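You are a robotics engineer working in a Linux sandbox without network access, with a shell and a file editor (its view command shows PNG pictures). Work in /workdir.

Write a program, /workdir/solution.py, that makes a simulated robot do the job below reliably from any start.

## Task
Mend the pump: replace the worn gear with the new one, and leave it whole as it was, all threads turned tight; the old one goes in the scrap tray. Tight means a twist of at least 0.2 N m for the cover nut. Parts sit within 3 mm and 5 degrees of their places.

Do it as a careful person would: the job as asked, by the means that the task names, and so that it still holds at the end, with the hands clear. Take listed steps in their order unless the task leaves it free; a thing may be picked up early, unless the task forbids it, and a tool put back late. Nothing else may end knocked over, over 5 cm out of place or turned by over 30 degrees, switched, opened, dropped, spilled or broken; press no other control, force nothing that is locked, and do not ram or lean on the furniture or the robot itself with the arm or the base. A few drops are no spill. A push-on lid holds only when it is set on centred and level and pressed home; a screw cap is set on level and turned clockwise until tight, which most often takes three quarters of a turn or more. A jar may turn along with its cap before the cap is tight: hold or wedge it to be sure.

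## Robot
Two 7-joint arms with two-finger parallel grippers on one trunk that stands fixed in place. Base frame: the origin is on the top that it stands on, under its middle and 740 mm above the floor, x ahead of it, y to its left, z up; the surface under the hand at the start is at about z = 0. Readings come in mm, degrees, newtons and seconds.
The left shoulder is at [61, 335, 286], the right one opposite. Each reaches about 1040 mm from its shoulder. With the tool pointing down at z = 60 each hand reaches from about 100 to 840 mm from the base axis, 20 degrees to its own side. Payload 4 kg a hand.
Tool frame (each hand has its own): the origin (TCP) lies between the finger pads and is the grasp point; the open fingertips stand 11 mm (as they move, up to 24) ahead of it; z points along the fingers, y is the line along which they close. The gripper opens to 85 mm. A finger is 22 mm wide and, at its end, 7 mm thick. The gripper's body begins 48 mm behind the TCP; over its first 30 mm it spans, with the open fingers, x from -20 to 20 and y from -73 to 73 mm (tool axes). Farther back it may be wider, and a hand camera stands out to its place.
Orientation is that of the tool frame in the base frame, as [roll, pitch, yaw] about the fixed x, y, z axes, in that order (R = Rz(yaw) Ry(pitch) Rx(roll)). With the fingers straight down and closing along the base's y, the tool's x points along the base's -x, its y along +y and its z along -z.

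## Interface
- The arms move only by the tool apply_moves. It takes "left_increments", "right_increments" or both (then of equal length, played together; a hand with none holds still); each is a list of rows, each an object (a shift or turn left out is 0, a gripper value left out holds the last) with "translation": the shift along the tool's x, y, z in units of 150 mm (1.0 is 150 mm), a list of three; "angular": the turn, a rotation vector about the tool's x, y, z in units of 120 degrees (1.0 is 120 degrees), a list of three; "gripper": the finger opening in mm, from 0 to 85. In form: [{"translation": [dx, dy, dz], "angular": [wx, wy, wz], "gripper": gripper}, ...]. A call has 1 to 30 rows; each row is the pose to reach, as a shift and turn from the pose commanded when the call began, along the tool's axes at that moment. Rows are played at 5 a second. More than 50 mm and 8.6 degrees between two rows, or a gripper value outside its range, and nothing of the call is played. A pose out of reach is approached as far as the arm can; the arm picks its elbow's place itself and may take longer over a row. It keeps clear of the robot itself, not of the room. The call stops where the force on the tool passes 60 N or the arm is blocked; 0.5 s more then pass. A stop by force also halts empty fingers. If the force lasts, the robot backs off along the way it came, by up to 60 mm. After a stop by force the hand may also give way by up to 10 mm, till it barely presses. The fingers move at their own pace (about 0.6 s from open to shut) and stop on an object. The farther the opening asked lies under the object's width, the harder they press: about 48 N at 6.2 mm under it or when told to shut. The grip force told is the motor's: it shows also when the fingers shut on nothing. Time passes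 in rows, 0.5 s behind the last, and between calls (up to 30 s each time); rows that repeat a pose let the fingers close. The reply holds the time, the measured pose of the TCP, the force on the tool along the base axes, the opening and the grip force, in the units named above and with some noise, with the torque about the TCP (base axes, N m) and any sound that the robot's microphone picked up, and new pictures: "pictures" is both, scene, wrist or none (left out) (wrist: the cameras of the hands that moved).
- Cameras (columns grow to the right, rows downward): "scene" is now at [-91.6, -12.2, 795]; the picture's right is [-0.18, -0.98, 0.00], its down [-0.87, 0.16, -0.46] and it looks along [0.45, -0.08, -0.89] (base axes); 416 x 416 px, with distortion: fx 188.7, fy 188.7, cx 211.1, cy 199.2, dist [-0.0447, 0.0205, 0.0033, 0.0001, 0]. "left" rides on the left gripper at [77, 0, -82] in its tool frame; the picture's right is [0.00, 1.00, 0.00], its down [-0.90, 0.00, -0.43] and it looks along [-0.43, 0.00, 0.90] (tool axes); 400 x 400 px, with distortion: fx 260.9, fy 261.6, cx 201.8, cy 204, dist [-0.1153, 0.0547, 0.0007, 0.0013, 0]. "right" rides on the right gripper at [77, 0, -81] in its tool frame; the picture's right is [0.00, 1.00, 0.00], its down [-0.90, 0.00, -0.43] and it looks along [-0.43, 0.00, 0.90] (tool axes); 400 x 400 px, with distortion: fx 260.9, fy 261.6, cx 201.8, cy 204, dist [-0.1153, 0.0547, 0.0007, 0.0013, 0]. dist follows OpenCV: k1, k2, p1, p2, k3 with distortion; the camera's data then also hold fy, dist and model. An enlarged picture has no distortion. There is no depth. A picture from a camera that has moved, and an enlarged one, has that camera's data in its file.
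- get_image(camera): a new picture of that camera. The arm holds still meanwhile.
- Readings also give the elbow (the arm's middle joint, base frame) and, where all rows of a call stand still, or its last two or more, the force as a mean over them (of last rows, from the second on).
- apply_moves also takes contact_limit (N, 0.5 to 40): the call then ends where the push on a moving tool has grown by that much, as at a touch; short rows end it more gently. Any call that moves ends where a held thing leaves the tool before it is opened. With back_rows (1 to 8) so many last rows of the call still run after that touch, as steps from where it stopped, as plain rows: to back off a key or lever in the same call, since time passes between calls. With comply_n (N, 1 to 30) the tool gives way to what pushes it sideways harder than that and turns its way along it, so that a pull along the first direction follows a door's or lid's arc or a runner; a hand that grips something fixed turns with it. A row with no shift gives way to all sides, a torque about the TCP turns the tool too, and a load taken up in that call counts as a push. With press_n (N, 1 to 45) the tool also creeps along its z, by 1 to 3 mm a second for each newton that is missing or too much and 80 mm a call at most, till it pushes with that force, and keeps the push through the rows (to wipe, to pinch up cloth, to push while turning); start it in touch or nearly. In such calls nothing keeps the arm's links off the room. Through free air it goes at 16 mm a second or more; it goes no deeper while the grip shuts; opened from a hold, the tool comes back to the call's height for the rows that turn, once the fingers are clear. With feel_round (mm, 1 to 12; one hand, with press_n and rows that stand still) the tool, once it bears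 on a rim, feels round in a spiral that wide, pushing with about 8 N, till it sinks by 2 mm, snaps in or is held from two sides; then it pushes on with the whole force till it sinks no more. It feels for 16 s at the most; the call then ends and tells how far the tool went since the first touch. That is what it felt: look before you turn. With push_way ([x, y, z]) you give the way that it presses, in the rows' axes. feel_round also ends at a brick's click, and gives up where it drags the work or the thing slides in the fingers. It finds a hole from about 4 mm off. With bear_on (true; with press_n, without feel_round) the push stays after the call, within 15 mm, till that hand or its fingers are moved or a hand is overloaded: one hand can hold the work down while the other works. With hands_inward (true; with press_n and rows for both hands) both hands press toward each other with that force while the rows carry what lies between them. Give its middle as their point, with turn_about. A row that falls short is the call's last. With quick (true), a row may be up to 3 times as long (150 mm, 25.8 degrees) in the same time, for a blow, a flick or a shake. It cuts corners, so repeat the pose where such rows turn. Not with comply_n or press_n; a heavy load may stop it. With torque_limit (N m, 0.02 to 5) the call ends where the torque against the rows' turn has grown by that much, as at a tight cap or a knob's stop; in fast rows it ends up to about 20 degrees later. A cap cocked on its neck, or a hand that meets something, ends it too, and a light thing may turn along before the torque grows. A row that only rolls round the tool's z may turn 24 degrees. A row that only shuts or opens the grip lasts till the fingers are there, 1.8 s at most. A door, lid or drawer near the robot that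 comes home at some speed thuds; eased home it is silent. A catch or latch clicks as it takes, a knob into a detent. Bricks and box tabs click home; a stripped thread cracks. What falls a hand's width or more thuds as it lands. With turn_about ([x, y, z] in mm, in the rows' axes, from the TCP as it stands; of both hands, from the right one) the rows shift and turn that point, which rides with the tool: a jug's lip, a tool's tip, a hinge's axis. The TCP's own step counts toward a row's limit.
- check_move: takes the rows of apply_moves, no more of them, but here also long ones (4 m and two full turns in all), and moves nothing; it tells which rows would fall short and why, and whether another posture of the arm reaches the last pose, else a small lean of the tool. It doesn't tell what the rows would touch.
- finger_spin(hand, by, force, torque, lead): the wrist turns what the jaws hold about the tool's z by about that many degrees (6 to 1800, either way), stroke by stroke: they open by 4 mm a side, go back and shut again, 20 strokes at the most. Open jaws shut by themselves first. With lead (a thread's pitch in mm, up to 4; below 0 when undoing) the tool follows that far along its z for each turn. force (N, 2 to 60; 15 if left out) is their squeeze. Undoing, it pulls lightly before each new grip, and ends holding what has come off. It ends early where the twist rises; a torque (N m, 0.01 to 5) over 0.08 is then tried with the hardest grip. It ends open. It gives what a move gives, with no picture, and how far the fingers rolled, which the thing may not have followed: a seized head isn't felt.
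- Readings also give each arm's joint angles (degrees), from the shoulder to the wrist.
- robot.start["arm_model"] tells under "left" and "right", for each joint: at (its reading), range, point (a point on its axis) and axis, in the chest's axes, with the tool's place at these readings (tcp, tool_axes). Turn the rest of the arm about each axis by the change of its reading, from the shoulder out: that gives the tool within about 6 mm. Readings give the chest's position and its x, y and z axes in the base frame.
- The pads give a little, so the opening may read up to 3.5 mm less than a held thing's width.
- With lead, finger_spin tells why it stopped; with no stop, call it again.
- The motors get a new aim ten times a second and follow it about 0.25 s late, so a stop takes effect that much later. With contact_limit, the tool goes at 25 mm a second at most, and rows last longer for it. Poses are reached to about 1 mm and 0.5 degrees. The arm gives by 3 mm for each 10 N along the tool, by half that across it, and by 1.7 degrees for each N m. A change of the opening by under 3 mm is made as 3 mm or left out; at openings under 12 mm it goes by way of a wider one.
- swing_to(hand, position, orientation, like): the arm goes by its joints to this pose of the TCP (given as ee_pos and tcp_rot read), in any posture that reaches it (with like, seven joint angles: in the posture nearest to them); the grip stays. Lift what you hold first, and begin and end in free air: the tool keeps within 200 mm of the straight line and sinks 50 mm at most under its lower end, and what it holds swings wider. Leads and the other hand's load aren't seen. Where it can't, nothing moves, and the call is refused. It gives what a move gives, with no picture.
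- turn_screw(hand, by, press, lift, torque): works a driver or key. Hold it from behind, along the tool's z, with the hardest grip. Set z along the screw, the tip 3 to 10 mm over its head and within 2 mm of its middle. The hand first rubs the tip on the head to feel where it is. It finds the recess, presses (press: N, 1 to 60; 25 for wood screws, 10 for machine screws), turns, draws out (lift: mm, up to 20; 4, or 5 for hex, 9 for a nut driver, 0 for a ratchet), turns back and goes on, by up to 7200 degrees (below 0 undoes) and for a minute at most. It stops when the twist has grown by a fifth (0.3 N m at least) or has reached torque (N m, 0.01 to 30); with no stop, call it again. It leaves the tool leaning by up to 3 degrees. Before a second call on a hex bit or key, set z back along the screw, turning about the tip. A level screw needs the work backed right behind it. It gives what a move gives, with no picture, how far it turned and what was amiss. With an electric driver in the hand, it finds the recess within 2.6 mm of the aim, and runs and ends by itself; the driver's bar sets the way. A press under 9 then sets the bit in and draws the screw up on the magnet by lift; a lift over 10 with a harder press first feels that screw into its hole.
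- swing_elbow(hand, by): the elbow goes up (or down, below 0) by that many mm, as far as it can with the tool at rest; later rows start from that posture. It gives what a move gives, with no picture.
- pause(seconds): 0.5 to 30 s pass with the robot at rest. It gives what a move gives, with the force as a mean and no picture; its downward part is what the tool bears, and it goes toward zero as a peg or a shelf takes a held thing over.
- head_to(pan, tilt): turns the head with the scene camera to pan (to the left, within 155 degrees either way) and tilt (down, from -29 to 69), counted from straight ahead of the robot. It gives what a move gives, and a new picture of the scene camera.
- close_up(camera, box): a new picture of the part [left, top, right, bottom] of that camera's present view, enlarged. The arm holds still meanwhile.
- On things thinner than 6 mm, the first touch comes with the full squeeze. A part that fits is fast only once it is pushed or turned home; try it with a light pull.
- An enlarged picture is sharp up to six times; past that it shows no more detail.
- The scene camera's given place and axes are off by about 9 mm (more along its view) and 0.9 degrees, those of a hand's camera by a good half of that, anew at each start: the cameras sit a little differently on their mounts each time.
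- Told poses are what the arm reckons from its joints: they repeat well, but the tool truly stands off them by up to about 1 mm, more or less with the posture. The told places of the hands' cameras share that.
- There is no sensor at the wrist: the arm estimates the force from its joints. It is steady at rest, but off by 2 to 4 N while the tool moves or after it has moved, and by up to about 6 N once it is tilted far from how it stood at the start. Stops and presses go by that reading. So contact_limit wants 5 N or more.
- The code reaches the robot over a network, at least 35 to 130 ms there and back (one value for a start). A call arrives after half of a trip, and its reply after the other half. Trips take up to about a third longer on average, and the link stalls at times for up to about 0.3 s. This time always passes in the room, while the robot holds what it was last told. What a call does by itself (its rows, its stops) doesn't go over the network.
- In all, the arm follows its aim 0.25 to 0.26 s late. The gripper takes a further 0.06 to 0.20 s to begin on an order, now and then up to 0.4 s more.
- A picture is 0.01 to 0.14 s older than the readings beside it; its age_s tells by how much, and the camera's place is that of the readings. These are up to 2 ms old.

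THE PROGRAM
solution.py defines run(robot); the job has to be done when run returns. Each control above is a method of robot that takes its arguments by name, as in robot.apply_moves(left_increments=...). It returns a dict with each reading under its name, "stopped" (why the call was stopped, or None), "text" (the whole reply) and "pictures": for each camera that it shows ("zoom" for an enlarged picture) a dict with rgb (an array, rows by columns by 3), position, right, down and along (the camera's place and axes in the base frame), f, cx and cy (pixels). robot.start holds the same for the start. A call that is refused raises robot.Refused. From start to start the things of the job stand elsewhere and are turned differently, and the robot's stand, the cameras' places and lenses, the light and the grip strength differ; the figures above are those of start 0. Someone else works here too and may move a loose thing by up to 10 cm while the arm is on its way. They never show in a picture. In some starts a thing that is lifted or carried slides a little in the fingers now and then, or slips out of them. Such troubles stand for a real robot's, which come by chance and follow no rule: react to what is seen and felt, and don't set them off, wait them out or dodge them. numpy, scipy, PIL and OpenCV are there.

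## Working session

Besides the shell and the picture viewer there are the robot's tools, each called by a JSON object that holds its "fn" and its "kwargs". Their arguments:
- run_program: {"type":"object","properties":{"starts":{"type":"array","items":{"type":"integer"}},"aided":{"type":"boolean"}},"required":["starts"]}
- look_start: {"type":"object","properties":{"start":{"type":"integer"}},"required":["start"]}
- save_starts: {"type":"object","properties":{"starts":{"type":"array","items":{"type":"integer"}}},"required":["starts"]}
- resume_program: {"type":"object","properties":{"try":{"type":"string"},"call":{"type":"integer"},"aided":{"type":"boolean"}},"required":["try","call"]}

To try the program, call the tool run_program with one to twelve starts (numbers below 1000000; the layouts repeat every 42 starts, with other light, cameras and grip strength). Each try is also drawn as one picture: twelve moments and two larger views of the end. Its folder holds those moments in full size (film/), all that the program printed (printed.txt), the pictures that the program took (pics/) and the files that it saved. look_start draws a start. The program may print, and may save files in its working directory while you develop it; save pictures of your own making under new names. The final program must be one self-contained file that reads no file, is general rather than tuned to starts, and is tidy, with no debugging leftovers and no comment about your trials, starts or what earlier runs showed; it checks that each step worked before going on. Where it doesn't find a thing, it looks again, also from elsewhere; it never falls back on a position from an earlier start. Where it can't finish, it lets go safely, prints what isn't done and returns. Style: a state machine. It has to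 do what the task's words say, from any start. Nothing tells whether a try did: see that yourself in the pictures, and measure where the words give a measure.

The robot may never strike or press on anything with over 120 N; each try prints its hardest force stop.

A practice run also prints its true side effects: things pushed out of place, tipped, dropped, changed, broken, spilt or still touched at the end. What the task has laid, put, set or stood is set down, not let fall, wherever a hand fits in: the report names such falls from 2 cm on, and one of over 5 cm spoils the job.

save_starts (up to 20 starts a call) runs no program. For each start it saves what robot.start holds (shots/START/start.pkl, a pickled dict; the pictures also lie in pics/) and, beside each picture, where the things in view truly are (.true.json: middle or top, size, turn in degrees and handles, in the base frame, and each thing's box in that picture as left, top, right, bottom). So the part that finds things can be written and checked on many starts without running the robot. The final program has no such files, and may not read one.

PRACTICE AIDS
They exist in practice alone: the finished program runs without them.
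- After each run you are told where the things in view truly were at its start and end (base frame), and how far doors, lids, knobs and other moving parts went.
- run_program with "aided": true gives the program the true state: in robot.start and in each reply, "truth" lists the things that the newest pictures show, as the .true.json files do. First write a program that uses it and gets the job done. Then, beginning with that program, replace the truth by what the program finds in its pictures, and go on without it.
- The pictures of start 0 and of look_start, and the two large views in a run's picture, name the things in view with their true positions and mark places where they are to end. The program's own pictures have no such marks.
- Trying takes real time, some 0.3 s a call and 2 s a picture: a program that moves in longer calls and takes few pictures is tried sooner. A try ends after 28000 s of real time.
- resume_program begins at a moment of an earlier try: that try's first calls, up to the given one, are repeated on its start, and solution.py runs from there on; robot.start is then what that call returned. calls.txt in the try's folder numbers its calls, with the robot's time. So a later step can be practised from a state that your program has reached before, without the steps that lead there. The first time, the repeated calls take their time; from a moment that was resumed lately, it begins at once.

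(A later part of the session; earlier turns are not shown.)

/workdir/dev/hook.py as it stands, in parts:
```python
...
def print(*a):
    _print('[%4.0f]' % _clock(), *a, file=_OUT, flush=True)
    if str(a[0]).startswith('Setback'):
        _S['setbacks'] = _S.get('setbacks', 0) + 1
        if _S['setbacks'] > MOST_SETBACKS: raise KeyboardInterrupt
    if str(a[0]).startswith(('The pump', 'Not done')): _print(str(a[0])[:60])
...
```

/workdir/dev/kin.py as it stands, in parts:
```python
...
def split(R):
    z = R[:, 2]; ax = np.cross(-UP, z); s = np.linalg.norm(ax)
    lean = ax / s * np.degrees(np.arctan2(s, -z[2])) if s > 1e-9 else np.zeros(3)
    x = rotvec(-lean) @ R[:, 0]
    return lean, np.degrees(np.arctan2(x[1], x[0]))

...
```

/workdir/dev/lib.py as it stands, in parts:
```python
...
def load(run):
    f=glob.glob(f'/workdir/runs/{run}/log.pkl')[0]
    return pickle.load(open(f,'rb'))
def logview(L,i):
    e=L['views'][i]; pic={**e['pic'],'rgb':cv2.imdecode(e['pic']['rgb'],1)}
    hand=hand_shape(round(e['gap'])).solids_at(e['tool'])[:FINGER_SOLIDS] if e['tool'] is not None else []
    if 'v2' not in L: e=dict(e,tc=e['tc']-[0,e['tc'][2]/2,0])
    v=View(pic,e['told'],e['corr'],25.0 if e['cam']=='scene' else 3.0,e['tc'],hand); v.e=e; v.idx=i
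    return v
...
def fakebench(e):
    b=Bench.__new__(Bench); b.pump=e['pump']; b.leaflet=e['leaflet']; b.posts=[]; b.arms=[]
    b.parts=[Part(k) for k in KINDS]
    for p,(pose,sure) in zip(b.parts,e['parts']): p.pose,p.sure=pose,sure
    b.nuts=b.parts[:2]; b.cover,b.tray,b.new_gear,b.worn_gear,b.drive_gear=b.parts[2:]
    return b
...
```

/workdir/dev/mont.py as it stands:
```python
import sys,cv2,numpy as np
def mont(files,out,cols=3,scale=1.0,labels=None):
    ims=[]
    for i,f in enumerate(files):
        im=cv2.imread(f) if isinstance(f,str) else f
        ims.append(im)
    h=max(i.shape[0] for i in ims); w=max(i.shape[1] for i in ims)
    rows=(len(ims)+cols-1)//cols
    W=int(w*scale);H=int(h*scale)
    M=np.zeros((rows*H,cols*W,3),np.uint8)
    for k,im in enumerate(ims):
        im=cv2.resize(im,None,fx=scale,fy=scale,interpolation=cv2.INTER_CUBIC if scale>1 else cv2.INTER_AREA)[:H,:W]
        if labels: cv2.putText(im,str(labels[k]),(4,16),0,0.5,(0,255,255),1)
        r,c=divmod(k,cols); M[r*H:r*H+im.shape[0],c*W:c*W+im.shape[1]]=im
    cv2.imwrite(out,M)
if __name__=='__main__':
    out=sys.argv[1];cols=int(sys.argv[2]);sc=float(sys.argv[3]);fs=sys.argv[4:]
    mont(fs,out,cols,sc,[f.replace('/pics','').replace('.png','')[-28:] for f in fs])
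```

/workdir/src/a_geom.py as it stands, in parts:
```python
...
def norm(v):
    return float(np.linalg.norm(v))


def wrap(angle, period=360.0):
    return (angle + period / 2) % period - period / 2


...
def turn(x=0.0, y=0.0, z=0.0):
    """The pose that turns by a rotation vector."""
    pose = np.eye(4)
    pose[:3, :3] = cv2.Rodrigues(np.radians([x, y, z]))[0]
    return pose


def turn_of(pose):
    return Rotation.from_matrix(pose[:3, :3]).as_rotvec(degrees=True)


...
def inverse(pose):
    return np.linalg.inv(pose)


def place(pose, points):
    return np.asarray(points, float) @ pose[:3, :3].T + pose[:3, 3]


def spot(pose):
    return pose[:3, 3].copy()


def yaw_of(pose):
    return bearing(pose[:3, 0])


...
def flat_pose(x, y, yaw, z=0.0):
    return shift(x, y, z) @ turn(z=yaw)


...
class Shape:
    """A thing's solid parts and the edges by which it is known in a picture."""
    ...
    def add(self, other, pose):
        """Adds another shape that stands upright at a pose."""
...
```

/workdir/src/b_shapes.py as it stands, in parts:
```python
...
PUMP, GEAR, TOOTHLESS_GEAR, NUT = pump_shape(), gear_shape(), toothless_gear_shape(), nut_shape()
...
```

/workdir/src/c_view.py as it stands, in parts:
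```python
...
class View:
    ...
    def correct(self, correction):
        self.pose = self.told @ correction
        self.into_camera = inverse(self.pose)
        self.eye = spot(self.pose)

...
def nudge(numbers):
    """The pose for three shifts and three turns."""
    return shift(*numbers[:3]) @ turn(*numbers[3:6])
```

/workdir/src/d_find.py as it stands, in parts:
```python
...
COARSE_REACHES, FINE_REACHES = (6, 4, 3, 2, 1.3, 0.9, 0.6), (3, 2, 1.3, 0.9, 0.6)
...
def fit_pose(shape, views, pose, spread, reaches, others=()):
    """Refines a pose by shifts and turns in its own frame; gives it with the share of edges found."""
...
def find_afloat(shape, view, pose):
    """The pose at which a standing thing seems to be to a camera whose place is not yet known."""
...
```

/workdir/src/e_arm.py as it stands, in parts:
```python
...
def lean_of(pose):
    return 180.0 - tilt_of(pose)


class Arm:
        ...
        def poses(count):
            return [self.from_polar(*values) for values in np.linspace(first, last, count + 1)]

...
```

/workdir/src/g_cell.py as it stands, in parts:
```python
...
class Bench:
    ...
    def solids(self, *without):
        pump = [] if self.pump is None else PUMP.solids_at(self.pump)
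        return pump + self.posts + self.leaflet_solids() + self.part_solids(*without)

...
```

```bash
cd /workdir; cat dev/lib.py dev/hook.py dev/build.sh dev/sub.py dev/v.py; ls dev; du -sh runs; df -h . | tail -1
```

```text
import glob,pickle,sys,json
sys.path.insert(0,'/workdir/dev')
from mont import mont
for f in sorted(glob.glob('/workdir/src/*.py')):
    exec(compile(open(f).read(),f,'exec'))
np.set_printoptions(precision=2,suppress=True,linewidth=170)
def draw(view,shape,pose,scale=2,img=None,col=(0,255,0),others=(),gain=1.0):
    if img is None: img=cv2.resize(np.clip(view.rgb[...,::-1]*gain,0,255).astype(np.uint8),None,fx=scale,fy=scale,interpolation=cv2.INTER_CUBIC)
    p,t=shape.seen_edges(pose,view.eye,[*view.hand,*others])
    for u in (view.project(place(pose,p))+0.5)*scale-0.5:
        if abs(u).max()<5000: cv2.circle(img,tuple(int(v) for v in np.round(u*16)),14,col,-1,cv2.LINE_AA,4)
    return img
def rectify(view,pose,x0,x1,y0,y1,z,res):
    xs=np.arange(x0,x1,res); ys=np.arange(y1,y0,-res); X,Y=np.meshgrid(xs,ys)
    P=place(pose,np.dstack([X,Y,np.full_like(X,z,dtype=float)]))
    return sample(np.ascontiguousarray(view.rgb[...,::-1]),view.project(P))
def tool_of(l):
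    T=np.eye(4); T[:3,3]=l[2][0]; T[:3,:3]=l[2][1]; return T
def fit_dims(items,start,spread,reaches):
    """items: list of (view, f) with f(numbers)->(shape,pose)"""
    start=np.array(start,float); spread=np.array(spread,float); n=start.copy()
    for reach in reaches:
        S=[];M=[];W=[]
        for view,f in items:
            s,pose=f(n); pts,tan=s.seen_edges(pose,view.eye,view.hand)
            px,ac=view.crossings(place(pose,pts),tan@pose[:3,:3].T); ins=view.lens.shows(px,4)
            ppm=view.pixels_per_mm(place(pose,pts).mean(0)); rp=max(2.0,reach*ppm)
            miss,st=view.nearest_edges(px,ac,rp); cols=[]
            for e in np.eye(len(n)):
                for h in(1e-4,-1e-4,1e-6):
                    s2,p2=f(n+h*e)
                    if s2 is s: q=pts
                    else: q=s2.seen_edges(p2,view.eye,view.hand)[0] if (len(s2.points)!=len(s.points) or not np.array_equal(s2.points,s.points) or str(s2.barrels)!=str(s.barrels)) else pts
                    if len(q)==len(pts): break
                cols.append(((view.project(place(p2,q))-px)*ac).sum(1)/h if len(q)==len(pts) else 0*miss)
            S.append(np.stack(cols,1)/rp);M.append(miss/rp);W.append(st*ins)
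        S,M,W=map(np.concatenate,(S,M,W)); step=np.zeros(len(n))
        for w in(1,.5,.25,.25):
            t=W/(1+((M-S@step)/w)**2)**2
            H=(S.T*t)@S+np.diag(spread**-2.); step=np.linalg.solve(H,(S.T*t)@M+(start-n)/spread**2)
        n+=step
    return n

def mkview(pic,corr=None,tc=None,hand=()):
    return View(pic,told_pose(pic),np.eye(4) if corr is None else corr,3.0,table_colour_in(pic['rgb']) if tc is None else tc,hand)
def truth_of(s):
    th={}
    for c in ['scene','left','right']:
        for t in json.load(open(f'/workdir/shots/{s}/pics/000_{c}.true.json'))['things']:
            if 'centre' in t: th[t['name']]=t
    return th

KINDS=[COVER_NUT,COVER_NUT,PUMP_COVER,SCRAP_TRAY,NEW_GEAR,WORN_GEAR,DRIVE_GEAR]
def load(run):
    f=glob.glob(f'/workdir/runs/{run}/log.pkl')[0]
    return pickle.load(open(f,'rb'))
def logview(L,i):
    e=L['views'][i]; pic={**e['pic'],'rgb':cv2.imdecode(e['pic']['rgb'],1)}
    hand=hand_shape(round(e['gap'])).solids_at(e['tool'])[:FINGER_SOLIDS] if e['tool'] is not None else []
    if 'v2' not in L: e=dict(e,tc=e['tc']-[0,e['tc'][2]/2,0])
    v=View(pic,e['told'],e['corr'],25.0 if e['cam']=='scene' else 3.0,e['tc'],hand); v.e=e; v.idx=i
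    return v
def tile(imgs,cols,out,labels=None):
    h=max(i.shape[0] for i in imgs); w=max(i.shape[1] for i in imgs)
    rows=-(-len(imgs)//cols); M=np.zeros((rows*h,cols*w,3),np.uint8)
    for k,i in enumerate(imgs):
        i=i.copy()
        if labels: cv2.putText(i,str(labels[k]),(4,16),0,0.55,(0,0,255),2)
        M[k//cols*h:k//cols*h+i.shape[0],k%cols*w:k%cols*w+i.shape[1]]=i
    cv2.imwrite(out,M)
def fakebench(e):
    b=Bench.__new__(Bench); b.pump=e['pump']; b.leaflet=e['leaflet']; b.posts=[]; b.arms=[]
    b.parts=[Part(k) for k in KINDS]
    for p,(pose,sure) in zip(b.parts,e['parts']): p.pose,p.sure=pose,sure
    b.nuts=b.parts[:2]; b.cover,b.tray,b.new_gear,b.worn_gear,b.drive_gear=b.parts[2:]
    return b
def terr(kind,pose,truth):
    T=[t for t in truth or [] if t['name']=={'cover':'pump cover'}.get(kind.name,kind.name) and 'centre' in t]
    if not T or pose is None: return 'no truth'
    c=place(pose,[0,0,{'cover':11,'cover nut':13.5,'scrap tray':15}.get(kind.name,21.5)]); t=min(T,key=lambda t:norm(c-t['centre']))
    return 'err %s dyaw %.1f tilt %.1f/%s'%(c-t['centre'],wrap(yaw_of(pose)-t['yaw'],kind.symmetry),tilt_of(pose),t.get('tilt'))


# ======================= DEV ONLY =======================
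import pickle as _pk, time as _tm, traceback as _tb
np.set_printoptions(precision=1, suppress=True, linewidth=200)
_LOG = []; _S = {}
def _clock(): return _S['link'].readings.get('clock', 0) if 'link' in _S else 0
_OUT = open('log.txt', 'w'); _print = print
def print(*a):
    _print('[%4.0f]' % _clock(), *a, file=_OUT, flush=True)
    if str(a[0]).startswith('Setback'):
        _S['setbacks'] = _S.get('setbacks', 0) + 1
        if _S['setbacks'] > MOST_SETBACKS: raise KeyboardInterrupt
    if str(a[0]).startswith(('The pump', 'Not done')): _print(str(a[0])[:60])
_say = print; MOST_SETBACKS = 4
def _fmt(p): return 'None' if p is None else '%s y%.1f t%.1f' % (spot(p), yaw_of(p), tilt_of(p))
_NAMES = {'cover': 'pump cover'}
def _truth(part):
    T = [t for t in _S.get('truth', []) if t['name'] == _NAMES.get(part.kind.name, part.kind.name) and 'centre' in t]
    if not T or part.pose is None: return ''
    c = place(part.pose, [0, 0, {'cover': 11, 'cover nut': 13.5, 'scrap tray': 15}.get(part.kind.name, 21.5)])
    t = min(T, key=lambda t: norm(c - t['centre']))
    return 'err %s dyaw %.1f ttilt %s' % (c - t['centre'], wrap(yaw_of(part.pose) - t['yaw'], part.kind.symmetry), t.get('tilt'))
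def _wrap(cls, name, after):
    f = getattr(cls, name)
    def g(*a, **k):
        r = f(*a, **k); after(r, *a, **k); return r
    setattr(cls, name, g)
def _call(r, link, name, **k):
    _S['link'] = link; _S['n'] = _S.get('n', 0) + 1
    if 'truth' in r: _S['truth'] = r['truth']
    if name == 'check_move':
        for key in r:
            if 'fall short' in key: _S['short'] = _S.get('short', 0) + 1; _S['short'] % 5 == 1 and _say('   check_move:', str(r[key])[:150])
    elif r.get('stopped') and 'force on the tool changed' not in r['stopped'] or 'heard' in r['text'] or 'feel_round' in k or name == 'finger_spin':
        _say('   ', name, [x for x in k if 'incr' not in x], [l[:170] for l in r['text'].split('\n') if not l.startswith(('chest', 'head', 'left_', 'right_', 'left joints', 'right joints', 'truth', 'clock'))])
_wrap(Link, 'call', _call)
def _view(v, cam, pic):
    v.idx = len(_LOG); a = cam.arm
    b = _S['job'].bench
    _LOG.append(dict(cam=cam.name, pic={**pic, 'rgb': cv2.imencode('.png', pic['rgb'])[1]}, told=v.told, corr=cam.correction, tc=v.table_colour, tool=a and a.pose, gap=a and a.gap, truth=_S.get('truth'), clock=_clock(),
                     pump=b.pump, leaflet=b.leaflet, parts=[(p.pose, p.sure) for p in b.parts], held=a and a.held and b.parts.index(a.held)))
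_wrap(Camera, 'view_of', _view)
def _bf(r, b, part, views, seeds, *a):
    _S['merit'] = r[1]; _S['views'] = [v.idx for v in views]; _S.setdefault('fits', []).append((b.parts.index(part), _S['views'], seeds, a, r))
_wrap(Bench, 'best_fit', _bf)
_wrap(Bench, 'check', lambda r, b, arm, p: _say('  check', p.kind.name, _S['views'], '%.2f' % _S['merit'], _fmt(p.pose), _truth(p)))
_wrap(Bench, 'check_hold', lambda r, b, arm: _say('  hold', arm.held.kind.name, _S['views'], '%.2f' % _S['merit'], spot(arm.hold), 'tilt %.1f' % lean_of(arm.hold), _truth(arm.held)))
_wrap(Bench, 'measure', lambda r, b, p, pt: _say('  measure', p.kind.name, pt, r, _S.get('views'), '%.2f' % _S.get('merit', 0), _fmt(p.pose), _truth(p)))
_wrap(Bench, 'calibrate', lambda r, b, arm: _say('  calibrate', arm.side, spot(b.cameras[arm].correction), turn_of(b.cameras[arm].correction).round(2).tolist(), 'pump', _fmt(b.pump)))
_wrap(Bench, 'free_spot', lambda r, b, p, arms: _say('  spot', p.kind.name, spot(r)[:2], 'view', len(_LOG) - 1))
_wrap(Bench, 'take', lambda r, b, p, m: _say('  take', p.kind.name, r and (r.side, 'lean %.0f gap %.1f' % (lean_of(r.aim), r.gap)), len(m)))
_wrap(Bench, 'lower', lambda r, b, m: _say('  lowered', 'lean %.0f' % lean_of(m.touch), 'short', _S['short_by']))
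_wrap(Bench, 'push_home', lambda r, b, arm, tool: _say('  push_home', r, spot(arm.pose) - spot(tool), _truth(arm.held)))
_wrap(Arm, 'feel_to', lambda r, *a: _S.__setitem__('short_by', round(r, 1)))
_wrap(Job, 'nut_is_free', lambda r, j: _say('  free?', r, _truth(j.nut)))
_wrap(Job, 'survey', lambda r, j: _say('  survey pump', _fmt(j.bench.pump), 'leaflet', _fmt(j.bench.leaflet), 'tray', _fmt(j.bench.tray.pose), j.bench.worker.side))
def _announce(name):
    f = getattr(Job, name)
    def g(j):
        if _S.get('state') != (name, j.stud): _S['state'] = (name, j.stud); _say(name.upper(), j.stud, 'call', _S.get('n'))
        if name == STOP_AT: raise KeyboardInterrupt
        return f(j)
    setattr(Job, name, g)
STOP_AT = None
for _st in list(State)[:-1]: _announce(_st.name.lower())
def run(robot):
    j = _S['job'] = Job(robot)
    try: j.run()
    except KeyboardInterrupt: pass
    except Exception: print(_tb.format_exc()); _print('CRASH')
    _pk.dump(dict(v2=1, views=_LOG, fits=_S.get('fits')), open('log.pkl', 'wb'))
    _say('cpu %.0f s, %d pictures' % (_tm.process_time(), len(_LOG)))
    _print(_S.get('state'), 'setbacks', _S.get('setbacks', 0))
#!/bin/bash
# build.sh final | dev [stop state]
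cd /workdir; cat src/*.py > solution.py
if [ "$1" = dev ]; then sed "s/^STOP_AT = None/STOP_AT = ${2:+\'$2\'}${2:-None}/; s/'$2'$2/'$2'/" dev/hook.py >> solution.py; fi
python3 -c "import ast;ast.parse(open('solution.py').read())" && wc -l solution.py
def sub(f,a,b):
    f=f if '/' in f else __import__('glob').glob(f'/workdir/src/{f}_*.py')[0]
    s=open(f).read(); assert s.count(a)==1,(f,s.count(a),a); open(f,'w').write(s.replace(a,b))
def cut(f,a,b,new):
    f=f if '/' in f else __import__('glob').glob(f'/workdir/src/{f}_*.py')[0]
    s=open(f).read(); assert s.count(a)==1,(f,s.count(a),a); i=s.index(a); j=s.index(b,i+1) if b else len(s); open(f,'w').write(s[:i]+new+s[j:])
# v.py run idx,idx.. [scale] [cols] [draw]
exec(open('/workdir/dev/lib.py').read())
imgs=[];labs=[]
sc=float(sys.argv[2]); cols=int(sys.argv[3]); dr=sys.argv[4]
for spec in sys.argv[5:]:
    run,ids=spec.split(':'); L=load(run)
    for i in eval('['+ids+']'):
        v=logview(L,i); img=cv2.resize(v.rgb[...,::-1],None,fx=sc,fy=sc,interpolation=cv2.INTER_CUBIC)
        if 'p' in dr and v.e['pump'] is not None: draw(v,PUMP,v.e['pump'],sc,img,(255,0,0))
        if 'k' in dr:
            for k,(p,s) in zip(KINDS,v.e['parts']):
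                if p is not None: draw(v,k.shape,p,sc,img,(0,0,255))
        if 'f' in dr:
            fs=[f for f in L['fits'] if i in f[1] and f[4][0] is not None]
            if fs: draw(v,KINDS[fs[-1][0]].shape,fs[-1][4][0],sc,img)
        imgs.append(img); labs.append(f"{run[4:]} {i} t{v.e['clock']:.0f}")
tile(imgs,cols,sys.argv[1],labs)
base.py
build.sh
cal0.pkl
fake.py
hook.py
kin.py
lib.py
listing.py
m.png
m1.py
m2.py
m3.py
mont.py
mot.py
show.py
sub.py
t1.py
t10.py
t11.py
t2.py
t3.py
t4.py
t5.py
t6.py
t7.py
t8.py
t9.py
v.py
x_nut.py
1.3G	runs
/dev/vda        252G  2.8G   79G   4% /
```

```bash
cd /workdir; cat src/a_geom.py src/b_shapes.py
```

```text
import collections
import contextlib
import enum
import functools
import itertools
from dataclasses import dataclass
from typing import Callable, Optional

import cv2
import numpy as np
from scipy.optimize import least_squares
from scipy.spatial.transform import Rotation

# ---------------------------------------------------------------------------
# Geometry. Lengths are in mm, angles in degrees; a pose is a 4 x 4 matrix.
# ---------------------------------------------------------------------------

UP = np.array([0.0, 0.0, 1.0])


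def norm(v):
    return float(np.linalg.norm(v))


def wrap(angle, period=360.0):
    return (angle + period / 2) % period - period / 2


def bearing(v):
    return float(np.degrees(np.arctan2(v[1], v[0])))


def angle_between(a, b):
    return float(np.degrees(np.arctan2(norm(np.cross(a, b)), np.dot(a, b))))


def shift(x=0.0, y=0.0, z=0.0):
    pose = np.eye(4)
    pose[:3, 3] = x, y, z
    return pose


def turn(x=0.0, y=0.0, z=0.0):
    """The pose that turns by a rotation vector."""
    pose = np.eye(4)
    pose[:3, :3] = cv2.Rodrigues(np.radians([x, y, z]))[0]
    return pose


def turn_of(pose):
    return Rotation.from_matrix(pose[:3, :3]).as_rotvec(degrees=True)


def turn_onto(a, b):
    """The least turn that brings direction a onto direction b."""
    axis = np.cross(a, b)
    if norm(axis) < 1e-9:
        axis = np.array([1.0, 0.0, 0.0])
    return turn(*(axis / norm(axis) * angle_between(a, b)))


def inverse(pose):
    return np.linalg.inv(pose)


def place(pose, points):
    return np.asarray(points, float) @ pose[:3, :3].T + pose[:3, 3]


def spot(pose):
    return pose[:3, 3].copy()


def yaw_of(pose):
    return bearing(pose[:3, 0])


def tilt_of(pose):
    return angle_between(pose[:3, 2], UP)


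def flat_pose(x, y, yaw, z=0.0):
    return shift(x, y, z) @ turn(z=yaw)


def circle(radius, x=0.0, y=0.0, corners=24):
    angles = np.arange(corners) * 2 * np.pi / corners
    return np.c_[x + radius * np.cos(angles), y + radius * np.sin(angles)]


def rectangle(x0, x1, y0, y1):
    return np.array([[x0, y0], [x1, y0], [x1, y1], [x0, y1]], float)


def at_height(points, z):
    return np.c_[points, np.full(len(points), float(z))]


class Solid:
    """A convex prism, kept as its corners and as the planes that bound it."""

    def __init__(self, corners, normals, offsets):
        self.corners, self.normals, self.offsets = corners, normals, offsets
        self.low, self.high = corners.min(0), corners.max(0)

    @classmethod
    def prism(cls, outline, z0, z1):
        sides = np.roll(outline, -1, 0) - outline
        normals = np.c_[sides[:, 1], -sides[:, 0]] / np.linalg.norm(sides, axis=1)[:, None]
        return cls(np.r_[at_height(outline, z0), at_height(outline, z1)],
                   np.r_[at_height(normals, 0), [UP, -UP]],
                   np.r_[(normals * outline).sum(1), z1, -z0])

    @classmethod
    def bar(cls, outline, x0, x1):
        """A prism along x, from its outline in y and z."""
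        return cls.prism(np.array(outline, float), x0, x1).moved(turn(z=90) @ turn(x=90))

    def moved(self, pose):
        normals = self.normals @ pose[:3, :3].T
        return Solid(place(pose, self.corners), normals, self.offsets + normals @ pose[:3, 3])

    def clears(self, other, margin):
        """Whether a face of either solid keeps the other one off by the margin."""
        return ((self.low - other.high).max() > margin or (other.low - self.high).max() > margin
                or (other.corners @ self.normals.T - self.offsets).min(0).max() > margin
                or (self.corners @ other.normals.T - other.offsets).min(0).max() > margin)

    def hides(self, points, eye, skin=0.15):
        """Which points cannot be seen from the eye."""
        height = points @ self.normals.T - self.offsets + skin
        slope = (eye - points) @ self.normals.T
        slope[np.abs(slope) < 1e-9] = 1e-9
        crossing = -height / slope
        enter = np.where(slope < 0, crossing, 0).max(1).clip(0)
        leave = np.where(slope > 0, crossing, 1).min(1).clip(None, 1)
        return enter < leave


class Shape:
    """A thing's solid parts and the edges by which it is known in a picture."""

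    def __init__(self, spacing):
        self.spacing = spacing
        self.solids, self.barrels = [], []
        self.points, self.tangents = np.zeros((0, 3)), np.zeros((0, 3))

    def edge(self, a, b):
        a, b = np.asarray(a, float), np.asarray(b, float)
        count = max(1, round(norm(b - a) / self.spacing))
        steps = (np.arange(count)[:, None] + 0.5) / count
        self.points = np.r_[self.points, a + (b - a) * steps]
        self.tangents = np.r_[self.tangents, np.tile((b - a) / norm(b - a), (count, 1))]

    def outline(self, corners, z):
        for a, b in zip(corners, np.roll(corners, -1, 0)):
            self.edge([*a, z], [*b, z])

    def ring(self, radius, z, x=0.0, y=0.0):
        count = max(10, round(2 * np.pi * radius / self.spacing))
        unit = circle(1.0, corners=count)
        self.points = np.r_[self.points, at_height(unit * radius + [x, y], z)]
        self.tangents = np.r_[self.tangents, at_height(unit[:, ::-1] * [-1, 1], 0)]

    def block(self, corners, z0, z1, edges=()):
        self.solids.append(Solid.prism(corners, z0, z1))
        for z in edges:
            self.outline(corners, z)

    def cylinder(self, radius, z0, z1, x=0.0, y=0.0, edges=()):
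        self.solids.append(Solid.prism(circle(radius, x, y), z0, z1))
        if edges:
            self.barrels.append((np.array([x, y]), radius, z0, z1))
        for z in edges:
            self.ring(radius, z, x, y)

    def add(self, other, pose):
        """Adds another shape that stands upright at a pose."""
        self.solids += other.solids_at(pose)
        self.points = np.r_[self.points, place(pose, other.points)]
        self.tangents = np.r_[self.tangents, other.tangents @ pose[:3, :3].T]
        self.barrels += [(place(pose, [*middle, 0])[:2], radius, z0 + pose[2, 3], z1 + pose[2, 3])
                         for middle, radius, z0, z1 in other.barrels]
        return self

    def solids_at(self, pose):
        return [solid.moved(pose) for solid in self.solids]

    def corners_at(self, pose):
        return place(pose, np.concatenate([solid.corners for solid in self.solids]))

    def seen_edges(self, pose, eye, others=()):
        """Edge points and their tangents, in the shape's frame, that an eye can see."""
        own_eye = place(inverse(pose), eye)
        points, tangents = [self.points], [self.tangents]
        for middle, radius, z0, z1 in self.barrels:
            way = own_eye[:2] - middle
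            if norm(way) > 1.5 * radius:
                spread = np.degrees(np.arccos(radius / norm(way)))
                for angle in np.radians(bearing(way) + np.array([spread, -spread])):
                    side = middle + radius * np.array([np.cos(angle), np.sin(angle)])
                    for z in np.arange(z0 + 1, z1 - 0.5, self.spacing):
                        points.append([[*side, z]])
                        tangents.append([UP])
        points, tangents = np.concatenate(points), np.concatenate(tangents)
        seen = np.ones(len(points), bool)
        for solid in self.solids:
            seen &= ~solid.hides(points, own_eye)
        for solid in others:
            seen &= ~solid.hides(place(pose, points), eye, skin=-0.7)
        return points[seen], tangents[seen]


# ---------------------------------------------------------------------------
# Shapes. Each stands on z = 0; the pump's x runs through its studs.
# ---------------------------------------------------------------------------

PLATE = rectangle(-89.5, 89.5, -69.7, 49.6)
PLATE_TOP, HOUSING_TOP, STUD_TOP = 8.0, 50.9, 76.0
STUDS, POCKETS = (-46.0, 46.0), (-15.25, 15.25)
GEAR_SEAT, NUT_SEAT, THREAD_START = 25.5, 60.0, 66.0
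TOOTH_ANGLE, THREAD_PITCH = 36.0, 1.0
TRAY_FLOOR, TRAY_RIM, TRAY_INSIDE = 4.0, 30.0, (60.0, 50.0)


def pump_shape():
    shape = Shape(4.0)
    shape.block(PLATE, 0, PLATE_TOP, edges=[0, PLATE_TOP])
    shape.outline(rectangle(-75.4, 75.4, -67.4, -51), PLATE_TOP)
    shape.block(rectangle(-58, 58, -26, 26), PLATE_TOP, HOUSING_TOP - 1, edges=[PLATE_TOP, HOUSING_TOP])
    shape.block(rectangle(-11, 11, -48, 48), 18, 42)
    for x in STUDS:
        shape.cylinder(3, HOUSING_TOP, STUD_TOP, x)
    for x in POCKETS:
        shape.edge([x - 3, 19.3, HOUSING_TOP], [x + 3, 19.3, HOUSING_TOP])
        shape.edge([x - 3, -19.3, HOUSING_TOP], [x + 3, -19.3, HOUSING_TOP])
    return shape


def gear_shape():
    """The gear has a stub below and a long shaft above; one tooth points along x."""
    shape = Shape(1.5)
    shape.cylinder(6, 0, 12, edges=[1])
    shape.cylinder(11.3, 12, 25.4)
    shape.cylinder(6, 25.4, 42, edges=[42])
    shape.ring(5, 43)
    tooth = np.array([[11, -1.6], [15.1, -2.1], [17.9, -0.7], [17.9, 0.7], [15.1, 2.1], [11, 1.6]])
    teeth = [tooth @ turn(z=angle)[:2, :2].T for angle in np.arange(0, 360, TOOTH_ANGLE)]
    for corners in teeth:
        shape.block(corners, 12, 25.4)
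        for corner in corners[2:4]:
            shape.edge([*corner, 12], [*corner, 25.4])
    for z in (12, 25.4):
        shape.outline(np.concatenate(teeth), z)
    return shape


def toothless_gear_shape():
    shape = Shape(1.5)
    shape.cylinder(6, 0, 43)
    shape.cylinder(17, 12, 25.4)
    return shape


def nut_shape():
    shape = Shape(1.5)
    shape.cylinder(7.3, 0, 16.5, edges=[0])
    shape.cylinder(13.3, 16.5, 27, edges=[16.5, 27])
    for z in (0, 27):
        shape.ring(3.4, z)
    return shape


def cover_shape():
    shape = Shape(2.5)
    shape.block(rectangle(-58, 58, -26, 26), 0, 9.1, edges=[0, 9.1])
    shape.block(rectangle(-29, 29, -14, 14), 9.1, 20, edges=[9.1, 20])
    for x in STUDS:
        shape.ring(3.4, 9.1, x)
    return shape


def tray_shape():
    shape = Shape(4.0)
    x, y = TRAY_INSIDE
    shape.block(rectangle(-x - 1.5, x + 1.5, -y - 2.5, y + 2.5), 0, TRAY_FLOOR)
    for quarter, (out, along) in enumerate([(x, y), (y, x)] * 2):
        wall = Shape(shape.spacing)
        wall.block(rectangle(out, out + 4.6, -along - 4.6, along + 4.6), TRAY_FLOOR, TRAY_RIM)
        wall.edge([out + 4.6, 3 - along, TRAY_RIM], [out + 4.6, along - 3, TRAY_RIM])
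        wall.edge([out + 2, 6 - along, 0], [out + 2, along - 6, 0])
        shape.add(wall, turn(z=90 * quarter))
    return shape


def on_leaflet(across, up):
    """A point of the leaflet's leaning face, by its shares of the width and the height."""
    return np.array([420.0 * (across - 0.5), -96.0 + 151.0 * up, 258.0 * up])


def leaflet_shape():
    shape = Shape(16.0)
    shape.solids.append(Solid.bar([[-96, 0], [96, 0], [57, 262]], -210, 210))
    for up in (0.0, 0.46, 0.9, 1.0):
        shape.edge(on_leaflet(0, up), on_leaflet(1, up))
    for across in (0, 1):
        shape.edge(on_leaflet(across, 0), on_leaflet(across, 1))
    for across in (0.26, 0.5, 0.74):
        shape.edge(on_leaflet(across, 0.46), on_leaflet(across, 0.9))
    return shape


PUMP, GEAR, TOOTHLESS_GEAR, NUT = pump_shape(), gear_shape(), toothless_gear_shape(), nut_shape()
COVER, TRAY, LEAFLET = cover_shape(), tray_shape(), leaflet_shape()
CLOSED_PUMP = (pump_shape().add(COVER, shift(z=HOUSING_TOP))
               .add(NUT, shift(STUDS[0], 0, NUT_SEAT)).add(NUT, shift(STUDS[1], 0, NUT_SEAT)))

WRIST_BEHIND_TOOL, FINGER_SOLIDS = 309.5, 6


def fingertips(gap):
    """How far ahead of the TCP the fingertips stand."""
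    return 22.5 - 11.5 * (gap / 85.0) ** 2


@functools.lru_cache(maxsize=None)
def hand_shape(gap):
    """The hand in the tool's frame, from the fingertips back to the wrist."""
    shape = Shape(1.0)
    inner, tip = gap / 2, fingertips(gap)
    pad = Solid.bar([[inner, tip - 38], [inner + 8, tip - 38], [inner + 8, tip], [inner, tip]], -11, 11)
    back = Solid.bar([[inner + 6, tip - 40], [inner + 22, tip - 40], [inner + 13, tip - 12],
                      [inner + 6, tip - 5]], -9, 9)
    links = Solid.bar([[8, -62], [62, -75], [inner + 26, tip - 46], [inner + 4, tip - 38]], -18, 18)
    shape.solids = [solid.moved(turn(z=angle)) for solid in (pad, back, links) for angle in (0, 180)]
    shape.block(rectangle(-20, 20, -45, 45), -80, -48)
    shape.cylinder(48, -WRIST_BEHIND_TOOL - 50, -80)
    shape.block(rectangle(30, 92, -45, 45), -180, -84)
    return shape
```

```bash
cd /workdir; cat > dev/t12.py <<'E'
# replay calibration
exec(open('/workdir/dev/lib.py').read())
import os
out=[]
for run in sorted(glob.glob('/workdir/runs/01[789]_*')):
    run=os.path.basename(run)
    try: L=load(run)
    except Exception as ex: continue
    ids=[i for i,e in enumerate(L['views']) if e['cam']!='scene' and np.allclose(e['corr'],np.eye(4)) and 'dist' not in e['pic']][:3]
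    e=L['views'][ids[0]]; b=fakebench(e)
    shape=Shape(1).add(PUMP,np.eye(4))
    for p in b.parts[:3]: shape.add(p.kind.shape,inverse(b.pump)@p.pose)
    vs=[logview(L,i) for i in ids]; fs=[find_afloat(shape,v,b.pump) for v in vs]
    T=[t for t in e['truth'] if t['name']=='pump cover'][0]
    out.append((run,ids,fs,T['centre'],T['yaw']))
    print(run,ids,[round(f[1],2) for f in fs],[ (spot(v.pose).round().tolist(),round(lean_of(v.e['tool']))) for v in vs])
    for f in fs: print('     ',spot(f[0])-[*T['centre'][:2],0], turn_of(turn(z=-T['yaw'])@f[0]))
pickle.dump(out,open('/workdir/dev/cal1.pkl','wb'))
E
time python3 dev/t12.py
```

```text
017_start0 [6, 8, 10] [0.94, 0.89, 0.9] [([167.0, 104.0, 363.0], 0), ([304.0, 230.0, 274.0], 15), ([248.0, 76.0, 291.0], 0)]
      [ 2.2  -3.43  2.23] [0.5  0.25 0.01]
      [-3.83 -2.74  1.93] [ 0.16 -0.44  0.14]
      [-1.61  4.53  2.3 ] [-0.49 -0.04 -0.06]
017_start1 [7, 9, 11] [0.93, 0.95, 0.92] [([503.0, -63.0, 364.0], 0), ([676.0, -112.0, 283.0], 15), ([482.0, -175.0, 278.0], 0)]
      [-3.02  1.56  3.31] [ 0.22 -0.5  -0.51]
      [2.85 4.08 0.28] [-0.58 -0.19 -0.37]
      [ 4.39 -3.09  2.25] [-0.02  0.41 -0.49]
017_start10 [6, 8, 10] [0.93, 0.89, 0.94] [([173.0, -121.0, 362.0], 0), ([311.0, -246.0, 274.0], 15), ([254.0, -93.0, 291.0], 0)]
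      [  4.78  -0.93 -12.11] [0.29 0.31 0.5 ]
      [  0.07   6.06 -10.91] [-0.4   0.41  0.43]
      [ -4.35  -0.74 -11.67] [ 0.06 -0.44  0.5 ]
017_start26 [6, 8, 10] [0.93, 0.86, 0.9] [([181.0, -5.0, 363.0], 0), ([338.0, 99.0, 274.0], 15), ([258.0, -45.0, 290.0], 0)]
      [-3.97  1.12 16.03] [ 0.02 -0.12  0.39]
      [ 2.49  7.65 15.17] [-0.18  0.3   0.34]
      [ 4.48 -2.63 15.15] [ 0.44 -0.07  0.41]
017_start29 [9, 11, 13] [0.92, 0.83, 0.92] [([161.0, -197.0, 362.0], 0), ([312.0, -293.0, 281.0], 15), ([229.0, -105.0, 279.0], 0)]
      [-0.8  -0.65 12.59] [0.48 0.08 0.2 ]
      [ 2.4  -5.61 11.35] [0.01 0.2  0.19]
      [ 3.06  2.13 13.31] [-0.19  0.15  0.1 ]
017_start41 [6, 8, 10] [0.94, 0.93, 0.96] [([207.0, 138.0, 362.0], 0), ([352.0, 253.0, 272.0], 15), ([286.0, 104.0, 291.0], 0)]
      [-3.43  2.5   4.41] [ 0.15  0.47 -0.02]
      [0.2  4.22 3.06] [0.32 0.05 0.16]
      [ 3.26 -1.94  4.33] [-0.11 -0.2   0.1 ]
018_start0 [6, 8, 10] [0.94, 0.9, 0.9] [([167.0, 104.0, 363.0], 0), ([305.0, 229.0, 274.0], 15), ([249.0, 77.0, 290.0], 0)]
      [ 1.76 -3.43  1.94] [0.5  0.19 0.02]
      [-4.27 -2.85  2.42] [ 0.16 -0.42  0.17]
      [-1.83  4.33  1.94] [-0.47 -0.11 -0.03]
018_start1 [7, 9, 11] [0.94, 0.94, 0.92] [([503.0, -64.0, 364.0], 0), ([676.0, -113.0, 281.0], 15), ([481.0, -176.0, 280.0], 0)]
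      [-3.2   1.62  3.21] [ 0.2  -0.46 -0.51]
      [2.86 4.13 0.1 ] [-0.56 -0.22 -0.36]
      [ 4.12 -3.23  2.6 ] [-0.09  0.51 -0.44]
018_start10 [6, 8, 10] [0.92, 0.89, 0.94] [([173.0, -122.0, 362.0], 0), ([311.0, -247.0, 274.0], 15), ([253.0, -94.0, 290.0], 0)]
      [  4.79  -0.86 -11.75] [0.3  0.34 0.49]
      [  0.2    5.76 -10.32] [-0.38  0.37  0.44]
      [ -4.32  -0.75 -11.69] [ 0.04 -0.47  0.51]
018_start26 [6, 8, 10] [0.92, 0.86, 0.9] [([182.0, -4.0, 363.0], 0), ([338.0, 99.0, 273.0], 15), ([259.0, -45.0, 291.0], 0)]
      [-4.01  1.15 16.05] [-0.   -0.13  0.41]
      [ 2.46  7.51 14.97] [-0.2   0.28  0.34]
      [ 4.89 -2.06 16.43] [ 0.42 -0.07  0.38]
018_start29 [9, 11, 13] [0.89, 0.83, 0.91] [([160.0, -197.0, 362.0], 0), ([312.0, -293.0, 282.0], 15), ([230.0, -105.0, 279.0], 0)]
      [-0.85 -0.85 11.93] [0.4  0.05 0.2 ]
      [ 2.6  -5.75 11.9 ] [0.01 0.16 0.19]
      [ 3.5   1.42 13.19] [-0.2   0.13  0.11]
018_start41 [6, 8, 10] [0.95, 0.91, 0.96] [([208.0, 138.0, 362.0], 0), ([353.0, 253.0, 273.0], 15), ([286.0, 104.0, 290.0], 0)]
      [-3.52  1.8   4.36] [0.16 0.37 0.04]
      [0.32 4.13 3.22] [0.34 0.04 0.16]
      [ 3.15 -1.82  4.1 ] [-0.15 -0.23  0.13]
019_start2 [6, 8, 10] [0.91, 0.89, 0.92] [([174.0, 93.0, 363.0], 0), ([313.0, 215.0, 273.0], 15), ([253.0, 64.0, 290.0], 0)]
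      [-0.65  1.52 -3.28] [0.09 0.44 0.4 ]
      [-0.21 -1.49 -4.59] [0.17 0.15 0.55]
      [-0.99 -1.17 -3.97] [ 0.03 -0.44  0.46]
019_start22 [6, 8, 10] [0.93, 0.91, 0.92] [([231.0, -100.0, 363.0], 0), ([154.0, -261.0, 282.0], 15), ([125.0, -58.0, 279.0], 0)]
      [-2.39 -1.42 -3.58] [ 0.05  0.23 -0.04]
      [-1.08  2.61 -3.61] [ 0.06  0.   -0.03]
      [ 2.    0.3  -4.03] [ 0.01 -0.12  0.01]
019_start27 [6, 8, 10] [0.97, 0.9, 0.95] [([178.0, -53.0, 363.0], 0), ([338.0, 41.0, 274.0], 15), ([250.0, -96.0, 291.0], 0)]
      [-3.78  2.85  4.68] [-0.01  0.12 -0.2 ]
      [2.77 4.9  3.57] [ 0.15  0.28 -0.22]
      [ 2.29 -4.97  4.57] [ 0.03 -0.42 -0.16]
019_start3 [6, 8, 10] [0.97, 0.9, 0.96] [([160.0, 103.0, 362.0], 0), ([295.0, 229.0, 274.0], 15), ([240.0, 75.0, 291.0], 0)]
      [-0.98  0.89 11.24] [ 0.08 -0.16 -0.08]
      [ 2.7   4.58 10.88] [-0.07 -0.27  0.03]
      [ 2.89 -3.41 12.1 ] [-0.09 -0.11 -0.1 ]
019_start30 [6, 8, 10] [0.94, 0.84, 0.88] [([217.0, -106.0, 363.0], 0), ([108.0, -230.0, 294.0], 15), ([112.0, -61.0, 279.0], 0)]
      [ 3.33  1.52 -6.76] [-0.02  0.34 -0.2 ]
      [-0.54 -3.11 -8.94] [ 0.35 -0.19 -0.31]
      [-4.59 -1.99 -7.08] [ 0.24 -0.31 -0.11]
019_start39 [7, 9, 11] [0.94, 0.83, 0.91] [([508.0, -115.0, 364.0], 0), ([602.0, 44.0, 274.0], 15), ([464.0, -42.0, 291.0], 0)]
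      [-3.59 -0.41 -7.62] [-0.1   0.32  0.43]
      [-2.01 -1.72 -6.68] [-0.1  -0.2   0.47]
      [-0.61  1.03 -7.67] [0.49 0.18 0.45]
019_start4 [6, 8, 10] [0.94, 0.96, 0.96] [([238.0, -20.0, 363.0], 0), ([220.0, 165.0, 274.0], 15), ([159.0, 13.0, 290.0], 0)]
      [-0.95 -0.21  1.17] [ 0.22 -0.33 -0.43]
      [-1.34 -0.68  1.03] [ 0.43 -0.08 -0.29]
      [1.02 1.2  0.83] [-0.19  0.48 -0.45]
019_start41 [6, 8, 10] [0.95, 0.91, 0.95] [([208.0, 138.0, 362.0], 0), ([353.0, 253.0, 273.0], 15), ([287.0, 104.0, 290.0], 0)]
      [-3.55  0.73  4.25] [0.21 0.17 0.08]
      [-0.03  4.45  3.24] [ 0.32  0.05 -0.02]
      [ 3.14 -1.92  4.27] [-0.13 -0.22  0.13]
019_start43 [7, 9, 11] [0.94, 0.86, 0.94] [([505.0, -139.0, 363.0], 0), ([607.0, 16.0, 275.0], 15), ([465.0, -64.0, 291.0], 0)]
      [ -2.17   0.34 -15.5 ] [ 0.25  0.23 -0.16]
      [ -4.25  -3.66 -12.58] [-0.2   0.12 -0.16]
      [  1.89  -1.47 -14.5 ] [-0.21 -0.11 -0.12]
019_start5 [7, 9, 11] [0.93, 0.85, 0.93] [([541.0, -138.0, 363.0], 0), ([606.0, 29.0, 282.0], 15), ([437.0, -89.0, 279.0], 0)]
      [-1.18  0.49  7.11] [0.06 0.26 0.16]
      [ 2.53 -1.08  7.98] [-0.25 -0.15  0.22]
      [-0.25 -1.11  7.55] [-0.05 -0.16  0.14]
019_start6 [6, 8, 10] [0.89, 0.91, 0.73] [([248.0, 73.0, 363.0], 0), ([181.0, 240.0, 282.0], 15), ([141.0, 38.0, 279.0], 0)]
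      [ 3.87 -1.04  2.62] [ 0.44 -0.1  -0.22]
      [-0.04  3.04  0.32] [ 0.04  0.25 -0.23]
      [-3.09 -0.47  1.56] [-0.62 -0.15 -0.23]
019_start7 [7, 9, 11] [0.94, 0.89, 0.97] [([514.0, -133.0, 363.0], 0), ([616.0, 21.0, 273.0], 15), ([474.0, -59.0, 292.0], 0)]
      [ 1.56 -3.48  0.33] [-0.29 -0.2   0.24]
      [ 3.96  0.69 -0.78] [ 0.18 -0.53  0.2 ]
      [-2.46  2.6   0.87] [0.32 0.41 0.23]
real	1m2.826s
user	1m1.433s
sys	0m0.578s
```

```bash
cd /workdir; cat > dev/t13.py <<'E'
exec(open('/workdir/dev/lib.py').read())
C=pickle.load(open('/workdir/dev/cal1.pkl','rb'))
import os
f='/workdir/dev/cal1t.pkl'
if not os.path.exists(f):
    pickle.dump({run:[load(run)['views'][i]['told'] for i in ids] for run,ids,*_ in C},open(f,'wb'))
TO=pickle.load(open(f,'rb'))
def solve(tolds,poses,sp,sr,pr,pt):
    def misses(n):
        out=[]
        for told,pose in zip(tolds,poses):
            seen=told@nudge(n[:6])@inverse(told)@pose
            off=inverse(flat_pose(*n[6:]))@seen
            out+=[spot(off)/[sp,sp,1.5*sp],turn_of(off)/sr]
        return np.r_[np.ravel(out),n[:6]/[pt,pt,2*pt,pr,pr,pr]]
    return least_squares(misses,np.r_[np.zeros(6),poses[0][:2,3],yaw_of(poses[0])])
for par in [(0.6,0.15,0.3,3),(0.6,0.1,0.3,3),(0.6,0.2,0.25,3),(0.4,0.15,0.3,4),(1,0.15,0.3,4)]:
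    E=[]
    for run,ids,fs,c,yaw in C:
        if run.startswith('017'): continue
        r=solve(TO[run],[f[0] for f in fs],*par); n=r.x
        E.append([*(n[6:8]-c[:2]),wrap(n[8]-yaw,180)])
        if par==(0.6,0.15,0.3,3): print(run,n[:6],np.array(E[-1]),round(2*r.cost,1))
    E=np.array(E); print(par,np.sqrt((E**2).mean(0)),abs(E).max(0))
E
python3 dev/t13.py
```

```text
018_start0 [ 4.59 -1.27  0.99  0.4  -0.21 -0.06] [-0.92  0.14 -0.02] 7.6
018_start1 [ 4.69  2.45  4.24  0.07 -0.32 -0.41] [ 0.14 -0.37 -0.25] 9.0
018_start10 [  3.08   2.71 -11.9    0.26  -0.29  -0.13] [-0.14 -0.72  0.45] 12.4
018_start26 [-0.12 -3.65 16.17 -0.18  0.06  0.22] [ 0.81 -0.17  0.23] 15.0
018_start29 [ 0.08 -2.1  12.86  0.22  0.03  0.07] [ 1.06 -0.04  0.13] 10.9
018_start41 [ 1.37  1.44  5.43  0.01 -0.3  -0.1 ] [-0.11 -0.04  0.05] 3.7
019_start2 [ 0.79  1.16 -3.58 -0.11 -0.37 -0.01] [-0.79 -0.19  0.3 ] 5.3
019_start22 [-0.77 -0.62 -4.74 -0.05  0.13 -0.01] [-0.16 -0.4   0.05] 2.5
019_start27 [-1.04  1.12  6.08 -0.2  -0.15 -0.07] [-0.24 -0.77 -0.2 ] 6.1
019_start3 [-1.45 -2.02 11.86  0.14  0.02  0.01] [ 0.96 -1.05 -0.06] 9.2
019_start30 [-0.98  6.79 -5.03 -0.04  0.3   0.09] [-0.29 -0.69 -0.14] 13.6
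019_start39 [-0.16  2.17 -6.92 -0.21 -0.29  0.13] [-1.69  0.39  0.19] 13.8
019_start4 [ 0.45 -2.62 -0.27 -0.29 -0.14 -0.31] [-0.31  0.59 -0.2 ] 7.4
019_start41 [ 1.16  1.54  5.55  0.03 -0.16 -0.18] [-0.16 -0.33  0.13] 4.3
019_start43 [ -0.71   5.79 -13.29   0.19  -0.1   -0.05] [ 0.11 -0.75 -0.15] 14.1
019_start5 [ 0.67 -3.22  6.61  0.11 -0.24  0.02] [-0.03 -0.69  0.04] 12.7
019_start6 [ 0.09  0.16  2.52 -0.39  0.2  -0.04] [-0.06 -0.46 -0.09] 7.0
019_start7 [-0.11  0.9   1.4  -0.42  0.06  0.14] [-0.16 -0.    0.11] 5.0
(0.6, 0.15, 0.3, 3) [0.64 0.52 0.19] [1.69 1.05 0.45]
(0.6, 0.1, 0.3, 3) [0.65 0.52 0.19] [1.7  1.05 0.47]
(0.6, 0.2, 0.25, 3) [0.64 0.52 0.21] [1.65 1.05 0.45]
(0.4, 0.15, 0.3, 4) [0.64 0.53 0.16] [1.75 1.06 0.38]
(1, 0.15, 0.3, 4) [0.64 0.52 0.23] [1.63 1.04 0.48]
```

```bash
cd /workdir; cat > dev/t14.py <<'E'
exec(open('/workdir/dev/t13.py').read().split('for par in')[0])
A=[];B=[];ZA=[];ZB=[]
def err(kind,pose,truth):
    T=[t for t in truth or [] if t['name']=={'cover':'pump cover'}.get(kind.name,kind.name) and 'centre' in t]
    if not T: return None
    c=place(pose,[0,0,{'cover':11,'cover nut':13.0,'scrap tray':15}.get(kind.name,21.5)]); t=min(T,key=lambda t:norm(c-t['centre']))
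    return c-t['centre']
for run,ids,fs,c,yaw in C:
    if not run.startswith('019'): continue
    n=solve(TO[run],[f[0] for f in fs],0.5,0.15,0.3,4).x; L=load(run); cam=L['views'][ids[0]]['cam']
    a=[];b=[];za=[];zb=[]
    for k,vi,seeds,(spread,reaches),(pose,merit) in L['fits']:
        if merit<0.7 or k==3: continue
        vs=[logview(L,i) for i in vi]
        if any(v.e['cam']!=cam for v in vs): continue
        bench=fakebench(vs[-1].e); part=bench.parts[k]
        e0=err(part.kind,pose,vs[-1].e['truth'])
        if e0 is None: continue
        for v in vs: v.correct(nudge(n[:6]))
        p2,_=fit_pose(part.kind.shape,vs,pose,spread,FINE_REACHES,bench.solids(part))
        e1=err(part.kind,p2,vs[-1].e['truth'])
        a.append(e0[:2]); b.append(e1[:2])
        if len(vs)==2 and spread[2]>1 and k<2: za.append(e0[2]); zb.append(e1[2])
    a=np.array(a);b=np.array(b)
    print(run,len(a),a.mean(0),a.std(0),'|',b.mean(0),b.std(0),np.array(za),np.array(zb),flush=True)
E
time python3 dev/t14.py
```

```text
019_start2 30 [-0.8   0.11] [0.37 0.37] | [-0.86  0.13] [0.36 0.39] [-2.25 -1.49 -0.8 ] [-2.28 -1.32 -0.59]
019_start22 30 [-0.24 -0.35] [0.43 0.5 ] | [-0.32 -0.2 ] [0.43 0.56] [-0.77 -1.33] [-0.82 -1.58]
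019_start27 27 [-0.28 -0.97] [0.4  0.58] | [-0.24 -0.96] [0.39 0.6 ] [-0.26 -0.73] [-0.43 -1.1 ]
019_start3 27 [ 0.84 -0.95] [0.49 0.52] | [ 0.82 -0.96] [0.45 0.54] [-0.52 -0.21] [-0.43 -0.04]
019_start30 30 [ 0.01 -0.1 ] [0.58 0.43] | [-0.03 -0.01] [0.55 0.43] [-1.05 -1.46] [-1.22 -1.76]
019_start39 29 [-1.34 -0.08] [0.75 0.6 ] | [-1.47 -0.15] [0.85 0.65] [-0.14 -2.27] [-0.18 -1.47]
019_start4 27 [0.09 0.87] [0.69 0.49] | [-0.12  0.91] [0.44 0.44] [ 0.01 -0.61] [-0.31 -0.95]
019_start41 35 [ 0.1 -0.1] [0.41 0.47] | [ 0.11 -0.11] [0.41 0.49] [-0.95 -0.93] [-1.14 -1.24]
019_start43 29 [ 0.02 -1.12] [0.69 0.55] | [ 0.03 -1.03] [0.67 0.51] [-1.79 -1.73] [-2.06 -1.91]
019_start5 35 [ 0.87 -0.73] [1.03 0.88] | [ 0.11 -0.91] [0.51 0.53] [-1.69 -2.45 -1.5  -0.87 -0.68 -3.31] [-0.35 -1.26 -1.79 -0.53 -0.24 -1.68]
019_start6 27 [ 0.22 -0.45] [0.42 0.47] | [ 0.15 -0.39] [0.35 0.43] [-0.05  0.03] [-0.22  0.33]
019_start7 30 [-0.12 -0.15] [0.7  0.34] | [-0.22 -0.16] [0.67 0.3 ] [-0.46 -0.06] [-0.48 -0.33]
real	0m23.858s
user	0m23.594s
sys	0m0.167s
```

```bash
cd /workdir; python3 dev/v.py dev/m.png 0.8 4 f 019_start5:22,23,24,25 019_start22:78,79,80,81 019_start5:15,16,17,18
```

```text
(no output)
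```

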